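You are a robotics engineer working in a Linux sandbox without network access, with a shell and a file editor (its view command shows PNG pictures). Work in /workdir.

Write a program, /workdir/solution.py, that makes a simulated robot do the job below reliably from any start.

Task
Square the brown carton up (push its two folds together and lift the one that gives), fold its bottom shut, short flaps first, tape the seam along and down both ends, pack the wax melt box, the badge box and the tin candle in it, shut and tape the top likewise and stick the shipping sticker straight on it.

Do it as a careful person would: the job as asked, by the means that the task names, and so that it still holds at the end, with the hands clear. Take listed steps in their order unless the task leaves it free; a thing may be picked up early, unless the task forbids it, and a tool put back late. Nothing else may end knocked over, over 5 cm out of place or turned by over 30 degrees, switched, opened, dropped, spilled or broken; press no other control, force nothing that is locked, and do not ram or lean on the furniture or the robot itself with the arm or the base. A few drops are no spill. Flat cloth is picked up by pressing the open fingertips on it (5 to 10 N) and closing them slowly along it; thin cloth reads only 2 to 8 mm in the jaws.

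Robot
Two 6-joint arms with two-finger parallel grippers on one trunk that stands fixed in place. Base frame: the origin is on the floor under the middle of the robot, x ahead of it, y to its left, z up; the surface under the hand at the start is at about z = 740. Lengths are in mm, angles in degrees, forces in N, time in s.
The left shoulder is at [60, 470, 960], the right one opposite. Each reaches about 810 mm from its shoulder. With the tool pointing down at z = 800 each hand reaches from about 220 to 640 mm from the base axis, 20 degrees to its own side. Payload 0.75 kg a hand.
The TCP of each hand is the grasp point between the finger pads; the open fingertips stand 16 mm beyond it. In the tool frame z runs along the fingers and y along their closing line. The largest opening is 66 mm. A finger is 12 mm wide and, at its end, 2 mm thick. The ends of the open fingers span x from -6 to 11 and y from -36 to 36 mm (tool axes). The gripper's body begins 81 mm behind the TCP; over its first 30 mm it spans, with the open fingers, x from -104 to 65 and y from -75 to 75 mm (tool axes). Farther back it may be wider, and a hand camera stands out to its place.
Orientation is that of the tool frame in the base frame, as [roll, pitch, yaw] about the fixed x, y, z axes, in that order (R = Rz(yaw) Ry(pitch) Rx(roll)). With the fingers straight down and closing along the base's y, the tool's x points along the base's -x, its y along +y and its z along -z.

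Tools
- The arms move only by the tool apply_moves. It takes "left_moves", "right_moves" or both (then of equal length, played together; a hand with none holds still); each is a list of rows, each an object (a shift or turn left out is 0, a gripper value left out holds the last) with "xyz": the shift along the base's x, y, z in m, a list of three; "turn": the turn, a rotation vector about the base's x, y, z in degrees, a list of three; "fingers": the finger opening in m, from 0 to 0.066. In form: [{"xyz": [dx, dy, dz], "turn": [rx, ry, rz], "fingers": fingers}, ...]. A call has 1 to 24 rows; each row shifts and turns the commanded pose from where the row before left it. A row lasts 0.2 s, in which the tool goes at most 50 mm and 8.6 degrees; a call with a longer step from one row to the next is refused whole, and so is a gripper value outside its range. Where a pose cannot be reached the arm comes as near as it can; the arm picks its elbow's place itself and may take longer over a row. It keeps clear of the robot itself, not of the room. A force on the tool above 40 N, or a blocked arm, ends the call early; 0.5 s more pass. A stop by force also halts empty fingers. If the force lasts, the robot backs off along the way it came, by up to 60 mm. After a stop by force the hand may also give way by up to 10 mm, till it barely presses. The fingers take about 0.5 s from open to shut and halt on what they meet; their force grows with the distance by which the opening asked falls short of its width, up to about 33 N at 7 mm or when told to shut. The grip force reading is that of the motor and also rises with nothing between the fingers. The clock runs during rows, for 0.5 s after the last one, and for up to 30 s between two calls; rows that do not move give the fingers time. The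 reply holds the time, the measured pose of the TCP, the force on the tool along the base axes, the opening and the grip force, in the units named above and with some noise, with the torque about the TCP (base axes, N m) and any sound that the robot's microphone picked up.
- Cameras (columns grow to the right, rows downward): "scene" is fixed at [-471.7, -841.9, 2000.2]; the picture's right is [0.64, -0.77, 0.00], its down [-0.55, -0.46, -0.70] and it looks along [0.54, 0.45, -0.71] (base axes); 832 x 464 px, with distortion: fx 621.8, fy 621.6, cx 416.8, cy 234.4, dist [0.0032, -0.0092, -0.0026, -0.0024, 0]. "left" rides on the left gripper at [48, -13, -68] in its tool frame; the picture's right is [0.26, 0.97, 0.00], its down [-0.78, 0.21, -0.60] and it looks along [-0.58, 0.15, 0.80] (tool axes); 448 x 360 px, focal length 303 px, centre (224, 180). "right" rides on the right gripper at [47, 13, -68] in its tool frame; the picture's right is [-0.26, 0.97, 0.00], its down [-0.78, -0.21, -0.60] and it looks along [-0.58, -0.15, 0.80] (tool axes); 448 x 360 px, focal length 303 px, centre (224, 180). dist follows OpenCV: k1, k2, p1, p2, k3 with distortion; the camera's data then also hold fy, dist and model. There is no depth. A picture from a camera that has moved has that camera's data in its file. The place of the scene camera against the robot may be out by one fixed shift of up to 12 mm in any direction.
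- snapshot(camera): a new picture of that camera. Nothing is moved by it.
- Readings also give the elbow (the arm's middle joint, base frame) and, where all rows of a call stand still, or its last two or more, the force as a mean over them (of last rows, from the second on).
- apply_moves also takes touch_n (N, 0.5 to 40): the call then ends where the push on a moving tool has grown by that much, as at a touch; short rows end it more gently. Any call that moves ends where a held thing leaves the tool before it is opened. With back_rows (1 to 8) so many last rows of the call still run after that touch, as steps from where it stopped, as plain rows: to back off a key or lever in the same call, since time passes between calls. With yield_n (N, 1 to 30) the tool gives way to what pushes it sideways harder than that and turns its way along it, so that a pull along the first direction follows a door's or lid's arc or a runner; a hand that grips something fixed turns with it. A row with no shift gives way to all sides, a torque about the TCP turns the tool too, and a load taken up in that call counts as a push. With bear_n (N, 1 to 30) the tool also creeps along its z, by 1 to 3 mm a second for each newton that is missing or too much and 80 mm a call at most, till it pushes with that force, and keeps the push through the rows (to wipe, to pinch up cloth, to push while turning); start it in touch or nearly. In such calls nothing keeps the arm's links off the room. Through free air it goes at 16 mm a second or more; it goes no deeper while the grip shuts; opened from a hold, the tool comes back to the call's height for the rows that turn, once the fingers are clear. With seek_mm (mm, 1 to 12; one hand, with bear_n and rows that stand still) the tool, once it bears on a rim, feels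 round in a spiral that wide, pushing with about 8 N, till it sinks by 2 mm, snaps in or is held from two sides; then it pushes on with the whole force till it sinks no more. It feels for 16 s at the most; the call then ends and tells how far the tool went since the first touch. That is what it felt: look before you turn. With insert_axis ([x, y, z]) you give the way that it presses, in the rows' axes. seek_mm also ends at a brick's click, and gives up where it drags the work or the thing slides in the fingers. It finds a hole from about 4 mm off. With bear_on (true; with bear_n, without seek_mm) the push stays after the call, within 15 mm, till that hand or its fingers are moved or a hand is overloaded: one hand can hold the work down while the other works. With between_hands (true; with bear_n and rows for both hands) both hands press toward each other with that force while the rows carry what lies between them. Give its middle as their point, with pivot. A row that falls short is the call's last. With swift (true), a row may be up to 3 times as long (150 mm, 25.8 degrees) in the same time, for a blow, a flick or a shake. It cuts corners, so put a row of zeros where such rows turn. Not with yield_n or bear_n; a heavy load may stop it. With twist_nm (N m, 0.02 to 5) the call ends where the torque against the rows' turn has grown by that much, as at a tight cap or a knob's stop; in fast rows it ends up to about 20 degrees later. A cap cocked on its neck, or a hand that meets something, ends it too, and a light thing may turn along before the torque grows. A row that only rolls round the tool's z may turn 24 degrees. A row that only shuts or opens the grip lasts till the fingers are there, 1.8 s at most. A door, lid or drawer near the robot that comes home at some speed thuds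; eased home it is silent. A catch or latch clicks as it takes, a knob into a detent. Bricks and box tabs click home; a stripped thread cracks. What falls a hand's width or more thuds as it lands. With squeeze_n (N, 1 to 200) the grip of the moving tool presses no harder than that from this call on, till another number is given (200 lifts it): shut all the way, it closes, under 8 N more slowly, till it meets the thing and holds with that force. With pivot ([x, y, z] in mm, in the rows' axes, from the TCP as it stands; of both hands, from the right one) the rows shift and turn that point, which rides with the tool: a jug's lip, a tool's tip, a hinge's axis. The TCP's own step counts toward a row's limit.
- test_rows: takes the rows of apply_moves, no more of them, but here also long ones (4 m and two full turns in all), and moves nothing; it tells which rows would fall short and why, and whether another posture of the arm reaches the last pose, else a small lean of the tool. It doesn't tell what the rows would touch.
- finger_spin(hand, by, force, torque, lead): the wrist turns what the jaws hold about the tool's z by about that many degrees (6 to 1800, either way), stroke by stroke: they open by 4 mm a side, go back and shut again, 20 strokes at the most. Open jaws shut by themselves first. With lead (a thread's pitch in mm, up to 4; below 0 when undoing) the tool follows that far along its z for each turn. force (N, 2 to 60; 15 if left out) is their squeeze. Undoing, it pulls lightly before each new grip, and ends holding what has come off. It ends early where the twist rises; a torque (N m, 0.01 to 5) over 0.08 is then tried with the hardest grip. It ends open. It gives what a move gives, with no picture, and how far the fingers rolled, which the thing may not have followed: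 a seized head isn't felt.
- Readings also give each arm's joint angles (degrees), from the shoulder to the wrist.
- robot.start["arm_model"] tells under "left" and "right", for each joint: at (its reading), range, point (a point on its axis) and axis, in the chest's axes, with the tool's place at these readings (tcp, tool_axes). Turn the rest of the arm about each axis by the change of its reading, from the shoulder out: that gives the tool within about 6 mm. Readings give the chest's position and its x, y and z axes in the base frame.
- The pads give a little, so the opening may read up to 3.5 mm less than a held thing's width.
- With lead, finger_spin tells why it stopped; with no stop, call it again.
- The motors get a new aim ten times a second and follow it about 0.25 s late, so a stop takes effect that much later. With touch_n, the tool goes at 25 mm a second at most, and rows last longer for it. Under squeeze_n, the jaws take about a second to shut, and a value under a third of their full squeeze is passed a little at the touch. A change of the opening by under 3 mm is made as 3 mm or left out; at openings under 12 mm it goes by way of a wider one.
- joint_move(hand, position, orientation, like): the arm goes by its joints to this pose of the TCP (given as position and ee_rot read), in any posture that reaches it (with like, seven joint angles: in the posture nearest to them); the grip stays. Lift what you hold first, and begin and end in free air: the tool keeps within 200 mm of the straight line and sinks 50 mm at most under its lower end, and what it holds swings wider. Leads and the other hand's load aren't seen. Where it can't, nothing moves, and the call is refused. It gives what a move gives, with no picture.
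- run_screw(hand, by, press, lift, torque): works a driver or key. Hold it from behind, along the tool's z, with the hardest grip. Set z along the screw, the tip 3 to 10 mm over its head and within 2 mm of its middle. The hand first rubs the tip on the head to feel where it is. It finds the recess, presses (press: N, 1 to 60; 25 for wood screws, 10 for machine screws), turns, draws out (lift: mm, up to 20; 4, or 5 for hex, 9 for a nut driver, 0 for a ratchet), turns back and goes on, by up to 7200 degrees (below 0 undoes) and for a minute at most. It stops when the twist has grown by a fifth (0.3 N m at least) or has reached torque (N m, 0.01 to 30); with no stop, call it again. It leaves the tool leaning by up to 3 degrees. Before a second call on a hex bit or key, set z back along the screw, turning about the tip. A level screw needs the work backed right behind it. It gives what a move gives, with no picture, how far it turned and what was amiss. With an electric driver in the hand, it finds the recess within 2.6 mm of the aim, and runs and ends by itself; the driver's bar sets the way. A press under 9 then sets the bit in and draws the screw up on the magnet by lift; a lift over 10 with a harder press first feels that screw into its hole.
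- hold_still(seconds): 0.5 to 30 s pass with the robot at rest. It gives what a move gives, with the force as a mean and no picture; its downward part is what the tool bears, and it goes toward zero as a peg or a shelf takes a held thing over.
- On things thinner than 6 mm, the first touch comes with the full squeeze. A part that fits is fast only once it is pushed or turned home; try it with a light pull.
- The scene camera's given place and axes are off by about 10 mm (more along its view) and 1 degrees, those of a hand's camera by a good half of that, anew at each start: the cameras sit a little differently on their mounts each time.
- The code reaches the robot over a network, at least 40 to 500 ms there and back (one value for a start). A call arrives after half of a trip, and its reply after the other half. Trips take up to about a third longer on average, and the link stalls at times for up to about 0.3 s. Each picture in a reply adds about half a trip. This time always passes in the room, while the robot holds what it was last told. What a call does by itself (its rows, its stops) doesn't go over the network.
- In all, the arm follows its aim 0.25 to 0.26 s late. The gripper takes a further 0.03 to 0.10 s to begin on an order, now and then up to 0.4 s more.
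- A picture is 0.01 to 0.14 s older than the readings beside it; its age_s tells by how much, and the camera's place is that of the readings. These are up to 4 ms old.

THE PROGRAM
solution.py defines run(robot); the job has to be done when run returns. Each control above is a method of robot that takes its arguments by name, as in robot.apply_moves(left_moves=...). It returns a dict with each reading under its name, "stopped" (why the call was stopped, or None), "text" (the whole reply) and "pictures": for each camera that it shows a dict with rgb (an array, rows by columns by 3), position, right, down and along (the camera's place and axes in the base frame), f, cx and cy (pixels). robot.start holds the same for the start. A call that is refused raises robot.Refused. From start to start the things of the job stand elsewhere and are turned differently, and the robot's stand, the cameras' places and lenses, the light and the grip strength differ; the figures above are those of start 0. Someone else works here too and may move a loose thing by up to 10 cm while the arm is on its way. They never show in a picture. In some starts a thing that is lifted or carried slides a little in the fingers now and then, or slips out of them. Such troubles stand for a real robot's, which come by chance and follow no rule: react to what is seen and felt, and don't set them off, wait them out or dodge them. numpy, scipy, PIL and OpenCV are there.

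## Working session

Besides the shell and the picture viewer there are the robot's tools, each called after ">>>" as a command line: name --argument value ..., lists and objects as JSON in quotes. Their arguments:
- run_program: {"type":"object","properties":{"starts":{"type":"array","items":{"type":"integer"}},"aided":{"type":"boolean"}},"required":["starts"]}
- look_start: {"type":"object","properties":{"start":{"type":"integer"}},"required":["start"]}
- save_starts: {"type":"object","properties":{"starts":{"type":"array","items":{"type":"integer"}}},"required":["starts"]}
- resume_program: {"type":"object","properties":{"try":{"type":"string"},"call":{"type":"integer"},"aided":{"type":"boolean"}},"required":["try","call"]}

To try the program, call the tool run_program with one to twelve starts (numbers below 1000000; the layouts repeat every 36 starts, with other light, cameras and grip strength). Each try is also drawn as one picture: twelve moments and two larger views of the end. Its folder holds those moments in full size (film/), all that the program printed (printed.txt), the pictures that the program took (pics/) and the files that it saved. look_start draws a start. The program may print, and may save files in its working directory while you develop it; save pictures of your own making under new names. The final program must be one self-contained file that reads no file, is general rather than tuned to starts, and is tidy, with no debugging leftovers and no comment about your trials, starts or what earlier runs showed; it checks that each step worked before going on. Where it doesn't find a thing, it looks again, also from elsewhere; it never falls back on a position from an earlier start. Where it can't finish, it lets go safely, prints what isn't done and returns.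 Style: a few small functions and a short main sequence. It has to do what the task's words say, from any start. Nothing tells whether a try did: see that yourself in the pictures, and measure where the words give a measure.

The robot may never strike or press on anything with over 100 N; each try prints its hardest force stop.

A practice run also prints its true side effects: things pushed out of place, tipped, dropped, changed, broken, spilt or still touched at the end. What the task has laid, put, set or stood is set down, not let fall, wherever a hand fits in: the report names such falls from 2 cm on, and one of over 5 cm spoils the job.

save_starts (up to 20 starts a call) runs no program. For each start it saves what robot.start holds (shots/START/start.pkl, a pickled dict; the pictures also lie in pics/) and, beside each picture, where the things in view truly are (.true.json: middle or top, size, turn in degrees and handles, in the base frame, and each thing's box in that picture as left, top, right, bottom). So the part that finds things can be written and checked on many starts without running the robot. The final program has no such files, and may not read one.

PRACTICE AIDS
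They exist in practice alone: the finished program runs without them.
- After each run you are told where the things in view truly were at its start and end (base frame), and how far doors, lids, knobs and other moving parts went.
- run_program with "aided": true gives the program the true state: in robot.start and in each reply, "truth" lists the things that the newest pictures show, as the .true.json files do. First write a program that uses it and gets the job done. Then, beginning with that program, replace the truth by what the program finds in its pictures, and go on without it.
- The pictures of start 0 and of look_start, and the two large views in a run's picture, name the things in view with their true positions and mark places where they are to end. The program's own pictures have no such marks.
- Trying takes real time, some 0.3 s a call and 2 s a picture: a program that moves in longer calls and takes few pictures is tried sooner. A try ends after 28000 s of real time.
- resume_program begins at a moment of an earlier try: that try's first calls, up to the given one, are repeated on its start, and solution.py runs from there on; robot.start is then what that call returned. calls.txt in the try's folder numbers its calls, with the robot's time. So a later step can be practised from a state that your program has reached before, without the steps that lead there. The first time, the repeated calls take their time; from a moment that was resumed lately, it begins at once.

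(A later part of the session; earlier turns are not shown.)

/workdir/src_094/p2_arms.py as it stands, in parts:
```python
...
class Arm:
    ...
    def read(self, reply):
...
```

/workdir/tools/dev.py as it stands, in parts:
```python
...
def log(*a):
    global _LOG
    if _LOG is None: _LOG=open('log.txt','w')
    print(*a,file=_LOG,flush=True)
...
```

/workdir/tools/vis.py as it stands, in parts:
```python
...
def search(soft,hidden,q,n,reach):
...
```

```bash
cd /workdir; pr -m -t -w 180 /tmp/c_14_2 /tmp/c_14_3 /tmp/c_14_4 /tmp/c_14_5 /tmp/c_22_2 /tmp/c_22_4 | expand; grep -E 'see_carton' runs/096_start14/log.txt | tail -9 | cut -c1-150;  grep -E 'see_carton' runs/096_start22/log.txt | tail -6 | cut -c1-150
```

```text
135 1 -45 e0 P0 M15 1.6       136 0 -48 e2 P0 M10 1.6       137 1 -44 e2 P0 M15 1.6       137 2 -45 e1 P0 M12 1.6       136 -2 -45 e1 P0 M13 op19.5   135 0 -48 e1 P0 M14 1.8
130 -1 -46 e3 P0 M11 1.6      130 -2 -49 e3 P0 M12 1.6      131 -2 -49 e4 P0 M11 1.6      129 -1 -47 e1 P0 M15 1.6      128 1 -49 e1 P0 M12 op19.5    129 1 -48 e2 P0 M15 1.8
131 -1 -47 e2 P-2 M-41 1.8    132 -1 -49 e3 P-2 M-45 1.8    132 -1 -48 e2 P-2 M-46 1.8    133 -2 -47 e2 P-2 M-45 1.8    127 0 -49 e0 P-2 M-30 op19.5  129 1 -48 e-0 P-2 M-43 1.8
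139 0 -46 e1 P-3 M-55 1.8     140 1 -46 e2 P-3 M-64 1.8     140 1 -45 e2 P-3 M-62 1.8     141 -2 -47 e1 P-3 M-61 1.8    130 -4 -48 e5 P-3 M-85 op19.5 138 -1 -48 e1 P-2 M-58 1.8
143 0 -46 e3 P-3 M-69 2.1     142 1 -46 e2 P-3 M-69 2.4     142 0 -46 e2 P-3 M-66 2.4     144 -2 -47 e3 P-3 M-67 2.4    133 -3 -41 e4 P-3 M-88 op19.5 144 -3 -47 e3 P-3 M-76 1.8 *
141 -1 -47 e4 P-4 M-73 2.9 *  142 -1 -48 e2 P-4 M-74 3.1 *  141 -1 -49 e2 P-4 M-73 3.1 *  145 0 -47 e4 P-4 M-73 2.9 *   135 -2 -35 e3 P-4 M-110 op19. 142 -3 -41 e4 P-3 M-82 2.2 *
137 -1 -41 e3 P-5 M-72 3.7 *  141 -2 -43 e4 P-4 M-77 3.4    138 -2 -41 e3 P-4 M-73 3.7 *  141 1 -40 e3 P-5 M-72 3.4     130 1 -26 e2 P-5 M-112 0.3    142 0 -32 e6 P-4 M-85 2.2
136 0 -32 e2 P-5 M-81 3.9     136 1 -35 e2 P-5 M-82 4.2 *   137 0 -34 e2 P-5 M-81 3.9     138 2 -34 e2 P-5 M-79 4.2     131 0 -18 e2 P-5 M-112 0.7 *  132 0 -27 e4 P-5 M-93 3.4
130 0 -27 e2 P-6 M-84 5.0     133 0 -28 e2 P-5 M-81 4.7     133 1 -27 e4 P-5 M-78 4.7     134 1 -27 e1 P-6 M-74 4.7     131 0 -11 e0 P-6 M-122 1.1    134 -1 -19 e4 P-6 M-123 3.0 *
132 0 -20 e1 P-6 M-92 5.0     133 1 -21 e1 P-6 M-87 5.2     132 1 -20 e1 P-6 M-90 5.2     134 1 -20 e1 P-6 M-82 5.2     135 1 -6 e2 P-6 M-121 1.1 *!  132 0 -11 e4 P-7 M-131 3.8
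135 1 -13 e2 P-6 M-97 5.2     135 0 -14 e1 P-6 M-89 5.2     134 1 -13 e1 P-6 M-92 5.5     137 0 -13 e1 P-6 M-87 5.2     109 7 -9 e-7 P-3 M22 op19.5   131 1 -7 e2 P-8 M-134 4.2
134 0 -8 e1 P-7 M-93 5.5      135 0 -8 e1 P-6 M-93 5.5      135 0 -8 e1 P-7 M-91 5.5      137 -1 -7 e1 P-6 M-95 5.5     106 4 -3 e-7 P-3 M24 op19.1   117 8 -9 e-3 P-3 M1 0.3
116 5 -10 e-3 P-3 M-1 1.8     115 3 -12 e-4 P-3 M-1 2.1     116 4 -11 e-3 P-3 M-2 2.1     129 -9 -46 e1 P0 M14 1.6      106 1 3 e-6 P-3 M26 op19.1    115 3 -2 e-5 P-3 M-5 0.3
116 2 -3 e-1 P-3 M8 1.8       117 1 -3 e-2 P-3 M-6 1.8      117 1 -3 e-0 P-3 M3 1.8       132 -9 -47 e3 P-2 M-52 1.6    105 -1 12 e-2 P-1 M23 op19.1  111 0 3 e-4 P-3 M16 0.3
112 2 2 e-3 P-3 M15 1.6       111 2 3 e-4 P-3 M5 1.8        113 1 2 e-2 P-3 M13 1.8       140 -8 -46 e2 P-3 M-61 1.8    101 -5 15 e5 P0 M8 op19.1     107 -1 10 e-1 P-1 M20 op19.9
109 -3 12 e-0 P-1 M18 1.6     108 -1 12 e-1 P-1 M18 1.6     109 -1 11 e0 P-1 M21 1.6      141 -8 -46 e2 P-4 M-66 2.6    102 -9 7 e4 P0 M-38 op19.1    97 -3 13 e4 P0 M21 op19.9
98 -4 14 e5 P0 M22 1.6        95 -3 13 e2 P0 M21 1.6        96 -3 14 e3 P0 M21 1.6        142 -8 -47 e3 P-4 M-75 3.1 *  102 -10 5 e8 P0 M-60 op19.1   93 -4 8 e0 P0 M9 op19.9
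96 -4 9 e2 P0 M-2 1.6         93 -4 9 e0 P0 M1 1.6          93 -4 9 e-0 P0 M-4 1.6        139 -8 -41 e3 P-5 M-78 3.7 *  104 -10 6 e14 P0 M-103 op19.5 90 -4 8 e-2 P0 M-23 op19.9 *
91 -4 9 e1 P0 M-27 1.6 *      90 -4 9 e-1 P0 M-24 1.6       91 -3 9 e0 P0 M-23 1.6        139 -7 -33 e2 P-5 M-83 3.9    97 -13 5 e17 P0 M-108 0.7     82 -1 10 e-1 P0 M-37 op19.9 *
85 -2 11 e3 P0 M-34 1.6 *     86 -4 11 e2 P0 M-41 1.6       84 -3 10 e1 P0 M-37 1.6       133 -8 -26 e2 P-6 M-78 4.7    56 -7 1 e12 P0 M-50 op19.1    69 0 12 e-2 P0 M-41 op19.9 *
73 0 13 e2 P0 M-37 1.6        72 0 13 e2 P0 M-43 1.6        72 -2 12 e2 P0 M-39 1.6       133 -8 -20 e1 P-6 M-85 5.2    46 -13 6 e27 P0 M-100 0.3     49 0 16 e-0 P0 M-45 op19.9 **
  ## [604] see_carton upright 314.2 -50.2 -62.2 91.3 flaps -39 88 -36 88 q 0.76 (1s) | true 314.0 -58.5 792.2 az 118.5 uz 0.00 vz 1.00 th 88 ft=-39 rt
  ## [619] see_carton upright 376.4 -108.8 -1.1 92.9 flaps -45 88 -37 88 q 0.80 (1s) | true 376.0 -114.3 792.2 az 179.7 uz 0.00 vz 1.00 th 88 ft=-38 r
  ## [649] see_carton upright 376.1 -103.5 -0.4 91.3 flaps 52 88 53 88 q 0.82 (1s) | true 376.0 -109.5 792.2 az -179.7 uz 0.00 vz 1.00 th 89 ft=50 rt=
  ## [746] see_carton upright 375.6 -102.5 -1.1 92.0 flaps 90 90 90 90 q 0.76 (1s) | true 375.8 -108.7 792.0 az -179.9 uz -0.00 vz 1.00 th 89 ft=90 rt
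  ## [857] see_carton upright 385.4 -104.1 0.0 92.3 flaps 90 90 90 90 q 0.75 (1s) | true 385.5 -110.3 792.0 az -178.6 uz 0.00 vz 1.00 th 89 ft=90 rt=9
  ## [993] see_carton upright 392.7 -104.6 0.7 92.2 flaps 90 90 90 90 q 0.76 (1s) | true 392.5 -110.5 792.1 az -177.7 uz -0.00 vz 1.00 th 89 ft=90 rt=
  ## [1010] see_carton upright 371.3 -105.8 -0.9 91.5 flaps 90 90 90 90 q 0.90 (1s) | true 372.0 -111.7 792.1 az 179.7 uz -0.00 vz 1.00 th 89 ft=90 rt
  ## [1119] see_carton upright 372.4 -107.0 -2.1 91.9 flaps 90 90 90 90 q 0.72 (1s) | true 372.5 -113.5 792.0 az 179.2 uz -0.00 vz 1.00 th 89 ft=90 rt
  ## [1160] see_carton upright 372.2 -106.7 -1.3 91.3 flaps 90 90 90 90 q 0.70 (1s) | true 372.5 -113.3 792.1 az 179.4 uz -0.00 vz 1.00 th 89 ft=90 rt
  ## [688] see_carton upright 296.2 -10.0 4.6 91.0 flaps 90 90 90 90 q 0.90 (3s) | true 293.5 -12.2 792.0 az -176.3 uz -0.00 vz 1.00 th 89 ft=52 rt=88
  ## [705] see_carton upright 369.0 -111.1 -0.3 89.8 flaps 90 90 90 90 q 0.73 (1s) | true 366.0 -109.7 792.1 az 179.0 uz -0.00 vz 1.00 th 89 ft=52 rt=
  ## [830] see_carton upright 399.5 -107.1 7.7 89.6 flaps 90 90 90 90 q 0.93 (1s) | true 397.5 -107.4 792.0 az -173.5 uz -0.00 vz 1.00 th 89 ft=90 rt=
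  ## [849] see_carton upright 371.8 -111.9 -1.3 90.4 flaps 90 90 90 90 q 0.72 (1s) | true 369.0 -111.0 792.0 az 178.2 uz 0.00 vz 1.00 th 89 ft=90 rt=9
  ## [954] see_carton upright 385.2 -110.9 3.3 89.4 flaps 90 90 90 90 q 0.93 (1s) | true 382.5 -112.5 792.0 az -178.7 uz 0.00 vz 1.00 th 89 ft=90 rt=9
  ## [995] see_carton upright 385.4 -114.1 2.1 89.9 flaps 90 90 90 90 q 0.66 (1s) | true 382.5 -112.1 792.1 az -178.7 uz 0.00 vz 1.00 th 89 ft=90 rt=9
```

```bash
cd /workdir; grep -l '@ tw' runs/*/log.txt | tr '\n' ' '; ls tools tools/*.py | head -50 | tr '\n' ' '
```

```text
(no output)
```

```bash
cd /workdir; cat > tools/holds.py <<'E'
# holds RUN...: hold-fit quality and the true lateral error of the roller (hold error + carton error) per pass
import re,sys,glob,numpy as np
for run in sys.argv[1:]:
  for f in sorted(glob.glob(f'/workdir/runs/{run}_start*/log.txt'),key=lambda f:int(f.split('start')[1].split('/')[0])):
    out=[]; L=open(f).read().split('\n')
    for i,l in enumerate(L):
        m=re.search(r'see_carton (\w+) (\S+) (\S+) (\S+) .*true (\S+) (\S+) \S+ az (\S+)',l)
        if m: c=m
        m=re.search(r"fit (\S+) (\S+) (\S+) raw (\S+) (\S+) \[(.*)\] true \('(\S+) (\S+) (\S+)'",l)
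        if m:
            da=(float(c[4])-float(c[7])+90)%180-90; dy=float(c[3])-float(c[6]); h=float(m[8])-float(m[2])
            op=next((re.search(r'op (\S+)',k)[1] for k in L[i:i+9] if 'roll r' in k),'-')
            out.append(f'{c[1][0]} q{m[6]} op{op} h{h:+.0f} far{dy+h+da*1.9:+.0f} near{dy+h-da*1.9:+.0f} z{float(m[9])-float(m[3]):+.0f}')
    print(f.split('/')[3][1:].replace('start','s'),' | '.join(out))
E
python3 tools/holds.py 096 094
```

```text
96_s1 i q0.84 op21.8 h-1 far-3 near-2 z+4 | u q0.88 op21.8 h+2 far+1 near+1 z+3
96_s2 i q0.89 op21.8 h+6 far+0 near-2 z+4 | u q0.85 op21.8 h+6 far+1 near-3 z+2
96_s9 i q0.82 op21.6 h-1 far-2 near+1 z+3 | u q0.83 op21.6 h+2 far+1 near-0 z+2
96_s14 i q0.85 op21.6 h+4 far+6 near+9 z+4 | u q0.87 op21.6 h+4 far+9 near+12 z+3 | u q0.87 op21.6 h+3 far+7 near+11 z+4 | u q0.88 op21.6 h+3 far+6 near+12 z+4 | u q0.84 op21.6 h+3 far+8 near+10 z+5
96_s15 i q0.85 op21.8 h+3 far-1 near+2 z+1 | u q0.87 op21.8 h+4 far+3 near+7 z+2
96_s18 i q0.89 op21.6 h+2 far+6 near+5 z+2 | u q0.9 op21.6 h+2 far+6 near+6 z+2
96_s19 i q0.78 op21.8 h+10 far+7 near+9 z-3 | i q0.87 op21.8 h+6 far+2 near+3 z-3
96_s21 i q0.85 op21.6 h-4 far-1 near-2 z+1 | u q0.83 op21.6 h-9 far-8 near-8 z+1
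96_s22 i q0.81 op22.6 h-4 far-2 near-6 z+5 | u q0.36 op19.5 h-15 far-12 near-12 z-40 | u q0.81 op21.8 h-11 far-11 near-14 z+2 | u q0.87 op21.8 h-10 far-10 near-12 z+5
96_s25 i q0.84 op21.7 h+4 far-3 near-5 z-1 | u q0.87 op21.6 h+5 far-1 near-3 z+0
96_s26 i q0.82 op22.0 h-0 far-1 near-2 z+2 | u q0.93 op21.8 h+4 far+5 near+4 z+2
96_s27 i q0.75 op21.8 h-6 far-5 near-10 z+3 | i q0.73 op21.8 h-8 far-5 near-7 z+2 | u q0.3 op21.8 h-4 far-0 near-3 z-36 | u q0.84 op21.8 h-6 far-4 near-6 z+3
94_s1 i q0.83 op21.8 h-6 far-7 near-8 z+1 | i q0.75 op21.8 h+3 far+3 near+3 z+3 | i q0.87 op21.8 h-3 far-3 near-3 z+1 | i q0.79 op21.8 h-1 far-1 near-1 z+3 | i q0.75 op21.8 h+4 far+5 near+4 z+2 | i q0.74 op21.8 h+5 far+6 near+5 z+3 | i q0.77 op21.8 h+0 far+1 near+1 z+3
94_s2 
94_s4 i q0.77 op21.6 h+4 far-1 near-3 z+1 | u q0.84 op21.6 h+3 far-2 near-3 z+0
94_s6 i q0.83 op21.7 h+5 far+4 near+3 z+2 | u q0.84 op21.7 h-2 far-2 near-3 z+2
94_s7 i q0.88 op21.6 h-6 far-6 near-5 z+1 | u q0.84 op21.6 h-10 far-9 near-8 z+2
94_s9 i q0.85 op21.6 h+16 far+14 near+15 z+1 | i q0.88 op21.6 h-1 far-2 near-2 z+2 | u q0.86 op21.6 h+3 far+2 near+2 z+1
94_s10 i q0.89 op21.7 h+8 far+4 near+4 z+0 | u q0.82 op21.7 h+7 far+4 near+4 z-0
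94_s11 i q0.79 op21.6 h+21 far+16 near+19 z+2 | u q0.79 op21.6 h-2 far-6 near-5 z+2
94_s12 i q0.84 op21.8 h+1 far-2 near+0 z+4 | u q0.88 op21.8 h-4 far-6 near-7 z+4
94_s15 
94_s23 i q0.83 op21.7 h-5 far-1 near-3 z+4 | u q0.82 op21.7 h-8 far-5 near-7 z+2
94_s34 i q0.79 op21.8 h+1 far-2 near-2 z+2 | u q0.81 op21.8 h+4 far+1 near+3 z+2
```

```bash
cd /workdir; for s in 21 27 22; do echo "-- $s"; grep -E '## (shows|taped|hold)|==== (tape|flip|stick)' runs/096_start$s/log.txt | cut -c1-48 | sed 's/  ## //' | tr '\n' ';' | sed 's/hold: roller nominal[^;]*/HOLD/g; s/shows //g; s/ call[^;]*//g' | fold -w 200; echo; done; W=160 tools/st 094_start9 tape_bottom 'shows|taped' | tr '\n' ';'
```

```text
-- 21
==== tape_bottom;taped False;HOLD;11111111111111 66666666666666;111 662;000 000;taped False;11111111111111 66666666666656;111 775;111 323;taped True;==== flip;11111111111111 66666666666656;00000000000
000 00000000000000;==== tape_top;taped False;HOLD;11111111111111 67666776766766;111 555;111 333;taped True;==== sticker;
-- 27
==== tape_bottom;taped False;HOLD;11111111111111 66666666666666;100 710;taped False;11111111111111 66766666666666;100 700;taped False;HOLD;11111111111111 66666666666666;111 666;111 333;taped True;====
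 flip;11111111111111 66666666666666;00000000000000 00000000000020;==== tape_top;taped False;HOLD;taped False;taped False;HOLD;11111111111111 66666766666666;111 776;111 223;taped True;==== sticker;
-- 22
==== tape_bottom;taped False;HOLD;11111111111111 66666666666667;111 666;111 222;taped True;==== flip;11111111111111 66666666666667;00000000000000 00000000000010;==== tape_top;taped False;HOLD;00000000
000000 00000000000000;taped False;00000000000000 00000000000000;taped False;HOLD;11111111111111 66666767666666;000 000;taped False;11111111111111 44445666666666;000 000;taped False;HOLD;11111111111111
 67777776666666;111 565;111 322;taped True;==== sticker;
## taped False;## shows 00000011111111 00000077777767;## taped False;## shows 11111111111111 77767677677777;## shows 111 665;## shows 000 000;## taped False;## shows 11111111111111 76767767676777;## shows 111 766;## shows 111 433;## taped True;
```

```bash
cd /workdir; cat src/p7_carton.py
```

```text
# ---------------------------------------------------------------- erecting the carton

SETTING_TIME = 15
OVERBEND = 129
DEEPEST = {"inverted": 150, "upright": 143}
SQUARING_PLACES = [(375 - 5 * k, -280 - 11 * k, -90) for k in range(8)]
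STANDING_PLACES = [(345 - 10 * k, -120 - 5 * k, -62) for k in range(4)]
PACKING_PLACES = [(315 - x, -60 - y, -62) for y in (0, 10, 20, 30) for x in (0, 12)]
SEALING_PLACES = [(370 - k, -110 - 12 * k, -1) for k in range(6)]


def push_back(job, place):
    """For a carton that has come up but sprung away: the right fingertips push it back by its upper fold."""
    rig, arm, carton, u = job.rig, job.rig.right, job.carton, job.carton.u
    distance = place[1] + 75 * (1 - cosd(carton.skew)) - carton.y
    if distance < 30:
        return True
    fold = Pose(carton.at(108 + 75 * cosd(carton.skew), 0, 150 * sind(carton.skew) - 15), frame(leaning(u, 15), -carton.w), OPEN)
    path = [fold.moved(along * u + up * UP) for along, up in ((25, 70), (25, 0), (-distance, 0), (25 - distance, 70))]
    job.approach({arm: path}, carton.put((*carton.at(-distance, 0, 0)[:2], carton.angle)))
    rig.go(arm, *path[1:], step=15)
    rig.leave(arm)


def slide_flat(job, tilts):
    """Draws the flat carton, under two pressing fingertips, to where both hands reach its folds.

    It turns along only if both fingertips bear on it, so each try tilts the hand a little differently.
    """
    rig, arm, carton, tilt = job.rig, job.rig.right, job.see_carton(), rotation(next(tilts) * X)

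    def sheared(place):
        return Carton(place[0], place[1] + 128, place[2], 135).parts()

    place = job.clear_place(SQUARING_PLACES, sheared)
    if carton.skew > 45:
        return push_back(job, place)
    if any(carton.is_at(place + turn * UP, 14, 7.5) for turn in (0, 3)):
        return True
    aside = [carton.put((max(carton.x, 410), place[1], carton.angle))] if abs(wrap(carton.angle - place[2])) > 40 else []

    def path_at(along, across):
        way = [Pose(c.at(along, across, 6), frame(-UP, -c.w) @ tilt, OPEN) for c in [carton, *aside, carton.put(place)]]
        return [way[0].moved(above), *way, way[-1].moved(above)]

    above = (80 + 150 * sind(carton.skew)) * UP
    path = arm.easiest([path_at(30, -20), path_at(80, -40), path_at(125, -40)])
    job.approach({arm: path}, carton.put(place))
    rig.go(arm, path[1].moved(10 * UP), step=20, free=carton.skew < 8)
    rig.touch_table([arm])
    level = (arm.pose.p[2] - path[1].p[2]) * UP
    rig.go(arm, *[pose.moved(level).pushing(-10 * UP) for pose in path[1:-1]], step=20, turn=5)
    rig.go(arm, path[-2].moved(level), path[-1])
    rig.leave(arm)


def seat_on_folds(job, carton):
    """Sets the shut fingertips against both folds, each at the height of its crease, and pushes them together."""
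    rig, (left, right), u = job.rig, job.rig.arms, carton.u
    corner = carton.at(-105 - 75 * cosd(carton.skew), 0, 0)
    folds = {left: corner - u, right: corner + 361 * u}
    rise = {left: 1.9 * UP, right: 6.5 * UP + 150 * (slope(u, carton.skew) - slope(u, 2)) * (carton.skew > 4)}

    def path_at(arm, lean):
        beside = Pose(folds[arm] - 13 * arm.side * u, frame(leaning(-arm.side * u, lean), arm.side * carton.w), 0)
        return [beside.moved(80 * UP).opened(OPEN), beside.moved(10 * UP)]

    paths = {arm: arm.easiest([path_at(arm, lean) for lean in (28, 32, 36)]) for arm in rig.arms}
    job.approach(paths, carton.squared())
    job.guesses += [carton.squared(60), carton.squared(25)]
    rig.move({arm: [path[0].opened(0)] * 2 + path[1:] for arm, path in paths.items()}, free=True)
    heights = rig.touch_table(rig.arms)
    seats = {arm: Pose(folds[arm] + (heights[arm] - TABLE) * UP + rise[arm], arm.goal.R) for arm in rig.arms}
    trim = {arm: ZERO for arm in rig.arms}
    for _ in range(4):
        rig.move({arm: [seat.moved(-16 * arm.side * u + 8 * UP), seat.moved(-8 * arm.side * u + trim[arm]),
                        seat.moved(trim[arm]).pushing(3 * arm.side * u)] for arm, seat in seats.items()}, step=5)
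        errors = {arm: seat.p[2] - arm.pose.p[2] for arm, seat in seats.items()}
        if max(map(abs, errors.values())) < .8:
            break
        trim = {arm: trim[arm] + .7 * errors[arm] * UP for arm in rig.arms}
    seats = {arm: seat._replace(p=vec(*arm.pose.p[:2], arm.goal.p[2])) for arm, seat in seats.items()}
    rig.move({arm: [seat.pushing(np.interp(carton.skew, (8, 35), (19, 8)) * arm.side * u)] for arm, seat in seats.items()})
    return seats[left], seats[right]


def seat_on_roof(job, carton):
    """A carton that is nearly square needs no backing: the right fingertips press on its roof."""
    rig, arm = job.rig, job.rig.right
    seat = Pose(carton.at(70 + 75 * cosd(carton.skew), 0, 150 * sind(carton.skew) + 2 * BOARD), frame(-UP, -carton.w), 0)
    above = seat.moved(80 * UP)
    job.approach({arm: [above.opened(OPEN), seat]}, carton.squared())
    rig.go(arm, *[above] * 4, seat.moved(15 * UP), free=True)
    rig.go(arm, seat.pushing(-5 * UP), step=5)
    return None, seat._replace(p=arm.pose.p)


def square_up(job):
    """Lifts the fold that gives while pushing both together, and on past square, since the creases spring back.

    The left hand backs the carton as long as there is room for it. The right one turns with the wall, so as not to
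    slip off the fold, and presses the carton to the table.
    """
    job.repeat(slide_flat, itertools.cycle((0, 1.3, -1.3, 2.4, -2.4)), tries=10)
    rig, (left, right), carton = job.rig, job.rig.arms, job.carton
    if carton.skew > 82:
        return True
    stop, seat = (seat_on_folds if carton.skew < 65 else seat_on_roof)(job, carton)
    u, first = carton.u, carton.skew if carton.skew > 4 else 2
    pivot, length = seat.moved(-150 * slope(u, first)), 150
    turned = pivot._replace(R=frame(leaning(u, -25), -carton.w))
    for angle in [a for a in (6, 10, 16, *range(24, 113, 8), 122, OVERBEND) if a > first]:
        if angle == 96:
            rig.go(right, right.goal.moved(-2 * UP))
            if stop:
                back = ((0, 0), (8, 10), (20, 60), (90, 180))
                rig.go(left, *[left.goal.pushing(ZERO).moved(-along * u + up * UP) for along, up in back])
        push = (np.interp(angle, (2, 35, 95, 130), (0, 2.5, 2.5, 5)) * slope(u, angle + 90)
                - np.interp(angle, (8, 35, 65, 85, 96, 104, 112, 130), (20, 12, 10, 16, 13, 8, 6, 4)) * slope(u, angle))
        hand = pivot.towards(turned, np.interp(angle, (20, 80), (0, 1)))
        paths = {right: [hand.moved(length * slope(u, angle)).pushing(push)]}
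        if stop and angle < 90:
            ducked = stop.towards(stop._replace(R=frame(leaning(-u, 41), carton.w)), np.interp(angle, (30, 70), (0, 1)))
            paths[left] = [ducked.pushing(-(push @ u) * u - np.interp(angle, (10, 24), (0, 3)) * UP)]
        rig.move(paths, step=6)
        length -= .6 * right.lag @ slope(u, angle)
        if abs(length - 150) > 12:
            raise Trouble("the fold did not give")
    rig.wait(SETTING_TIME)
    back = [turned.moved((length + off) * slope(u, angle)) for angle, off in ((125, 2), (114, 5), (104, 10), (97, 20))]
    rig.go(right, *back, back[-1].moved(50 * UP), step=8)
    rig.leave(left, right)


def stand_on_end(job):
    """Pinches the bottom flap of the lying carton's roof and swings the carton up, to stand on its top flaps."""
    rig, arm, carton = job.rig, job.rig.left, job.see_carton()
    if carton.stance == "inverted":
        return True

    def hanging(place):
        parts = Carton(*place, stance="inverted").parts()
        return parts + [part + 45 * heading(place[2] + 90) for part in parts]

    place = job.clear_place(STANDING_PLACES + [(315, y, -62) for y in (-150, -165, -180)], hanging)
    depth = 75 * sind(carton.skew) + BOARD / 2
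    fingers = frame(vec(sind(50), 0, -cosd(50)), -X)

    def swing(part, lift):
        x, y, angle = carton[:3] + part * (vec(*place) - carton[:3])
        tilt = 90 * part
        body = on_table(x, y, angle, 126 * sind(tilt) + (depth + BOARD / 2) * cosd(tilt) + lift)
        pinch = vec(75 * cosd(carton.skew) - 28, depth + 6 * min(1, 5 * part), 102)
        return body.carry(Pose(ZERO, rotation((90 - tilt) * X))).carry(Pose(pinch, rotation(-max(7, 25 - tilt) * X) @ fingers))

    way = [swing(part, 20 * min(1, 3 * part)) for part in np.linspace(0, 1, 10)] + [swing(1, -1)]
    before = way[0].moved(-55 * way[0].R[:, 2]).opened(60)
    job.approach({arm: [before.moved(70 * UP), before, *way]}, Carton(*place, stance="inverted"))
    rig.go(arm, before, free=True)
    rig.go(arm, way[0].opened(40), step=15)
    rig.take_hold(arm, BOARD)
    rig.go(arm, *way[1:-1], step=20, turn=6)
    rig.go(arm, way[-1], step=5)
    rig.grip(arm, 28)
    rig.go(arm, way[-1].moved(60 * UP), step=20)
    rig.leave(arm)


# ---------------------------------------------------------------- the flaps

def on_flap(carton, out, angle, radius, distance):
    """A point that far from the hinge and off the outer face of the upper flap on one side, bent in by the angle."""
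    long = abs(out @ carton.w) > .5
    hinge = carton.pose.p + (HALF_WIDTH * out + LONG_HINGE * UP if long else HALF_LENGTH * out + SHORT_HINGE * UP)
    return hinge + radius * slope(out, angle + 90) + distance * slope(out, angle)


def drag(job, places):
    """Takes the carton by a long flap and draws it to the first of the places that is clear."""
    rig, carton = job.rig, job.see_carton()
    place = job.clear_place(places, lambda place: carton.put(place).parts())
    if carton.is_at(place, 12, 4):
        return True
    stops = [carton.put(carton[:3] + part * (vec(*place) - carton[:3])) for part in np.linspace(0, 1, 5)]
    for k in (1, 2, 3):
        shifts = [(*stops[k].at(0, -aside, 0)[:2], stops[k].angle) for aside in (0, 10, 20, 30)]
        stops[k] = carton.put(job.clear_place(shifts, lambda place: carton.put(place).parts()))

    def way_with(arm, flap, tilt, side):
        fold = carton.left if flap > 0 else carton.right
        way = [Pose(on_flap(c, flap * c.w, fold, 52, 0) + 1.5 * tilt * c.u,
                    frame(-slope(flap * c.w, fold + 90) * cosd(tilt) - c.u * sind(tilt), side * c.u)) for c in stops]
        return arm, [way[0].moved(-60 * way[0].R[:, 2]).opened(30 if fold > 30 else 50), *way,
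                     way[-1].moved(-50 * way[-1].R[:, 2])]

    ways = (way_with(arm, flap, tilt, side) for arm in rig.arms[::-1] for flap in (-1, 1)
            for tilt in (0, 20, 35) for side in (-1, 1))
    arm, path = choose(ways, lambda way: way[0].best_posture(way[1])[0] + 8 * (way[0] is rig.right), 12)
    job.approach({arm: path}, carton.put(place))
    rig.go(arm, path[1], step=20, free=True)
    rig.take_hold(arm, BOARD)
    rig.go(arm, *[pose.moved(3 * UP) for pose in path[1:-1]], path[-2], step=15, turn=5)
    rig.grip(arm, 40)
    rig.go(arm, path[-1], step=20)
    rig.leave(arm)


def bend(job, sides, first, last, stance, rolls, outcome):
    """Bends two opposite flaps at once, each with shut fingertips, and holds them till the creases have set.

    stance(angle) gives the fingertips' distance from the hinge and the hand's lean.
    """
    rig, carton, way = job.rig, job.carton, np.sign(last - first)
    angles = np.linspace(first, last, int(abs(last - first) / 11) + 2)
    back = np.linspace(last, first + .3 * (last - first), 6)

    def path_with(out, roll, lower):
        def tip(angle, distance):
            radius, lean = stance(angle)
            axes = frame(leaning(out, lean + lower), -out) @ rotation(roll * UP)
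            return Pose(on_flap(carton, out, angle, radius, way * distance), axes, 0)

        above = tip(first, 26).moved(70 * slope(out, min(first, 0) + 90)).opened(OPEN)
        return [above, tip(first, 26), *[tip(angle, 5) for angle in angles],
                *[tip(angle, 8) for angle in back], tip(back[-1], 8).moved(80 * UP)]

    paths = {arm: arm.easiest(path_with(out, roll, lower) for lower in (0, 5, 10) for roll in rolls)
             for arm, out in sides.items()}
    job.approach(paths, outcome)
    rig.move({arm: [path[0].opened(0)] * 3 + path[1:2] for arm, path in paths.items()}, step=25, free=True)
    if max(norm(arm.lag) for arm in sides) > 9:
        raise Trouble("a hand has landed on the carton")
    extra = {arm: 0 for arm in sides}
    for k in [*range(len(angles)), len(angles) - 1]:
        inward = {arm: -way * slope(out, angles[k]) for arm, out in sides.items()}
        push = min(7, abs(angles[k] - first) / 2)
        rig.move({arm: [paths[arm][2 + k].pushing((push + extra[arm]) * inward[arm])] for arm in sides}, step=8)
        lags = {arm: arm.lag @ inward[arm] for arm in sides}
        extra = {arm: np.clip(extra[arm] + .3 * lags[arm], -4, 7) for arm in sides}
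        if max(lags.values()) > 14:
            raise Trouble("a flap is jammed")
    rig.wait(SETTING_TIME)
    rig.move({arm: path[2 + len(angles):] for arm, path in paths.items()}, step=10)
    rig.leave(*sides)


def fold_short_flaps(job):
    """They go well past level, to spring back to about level; the hands are rolled to fit between the long flaps."""
    carton = job.see_carton()
    bend(job, {job.rig.left: -carton.u, job.rig.right: carton.u}, 0, DEEPEST[carton.stance],
         lambda angle: (np.interp(angle, (40, 80), (55, 42)), np.interp(angle, (70, 140), (35, 6))), (50, -50),
         carton._replace(near=88, far=88))
    return True


def fold_long_flaps(job):
    carton = job.see_carton()
    bend(job, {arm: arm.side * carton.w for arm in job.rig.arms}, min(carton.left, carton.right), 88,
         lambda angle: (58, max(35, 14 - angle)), (0, 25, -25), carton._replace(left=52, right=52))


def shut_flaps(job, places):
    """Folds the short flaps at one of the places, then the long ones where they can be taped."""
    carton = job.see_carton()
    if min(carton.left, carton.right) > 44:
        return True
    if max(carton.left, carton.right) < 30:
        job.repeat(drag, places)
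        job.repeat(fold_short_flaps)
    job.repeat(drag, SEALING_PLACES)
    fold_long_flaps(job)
```

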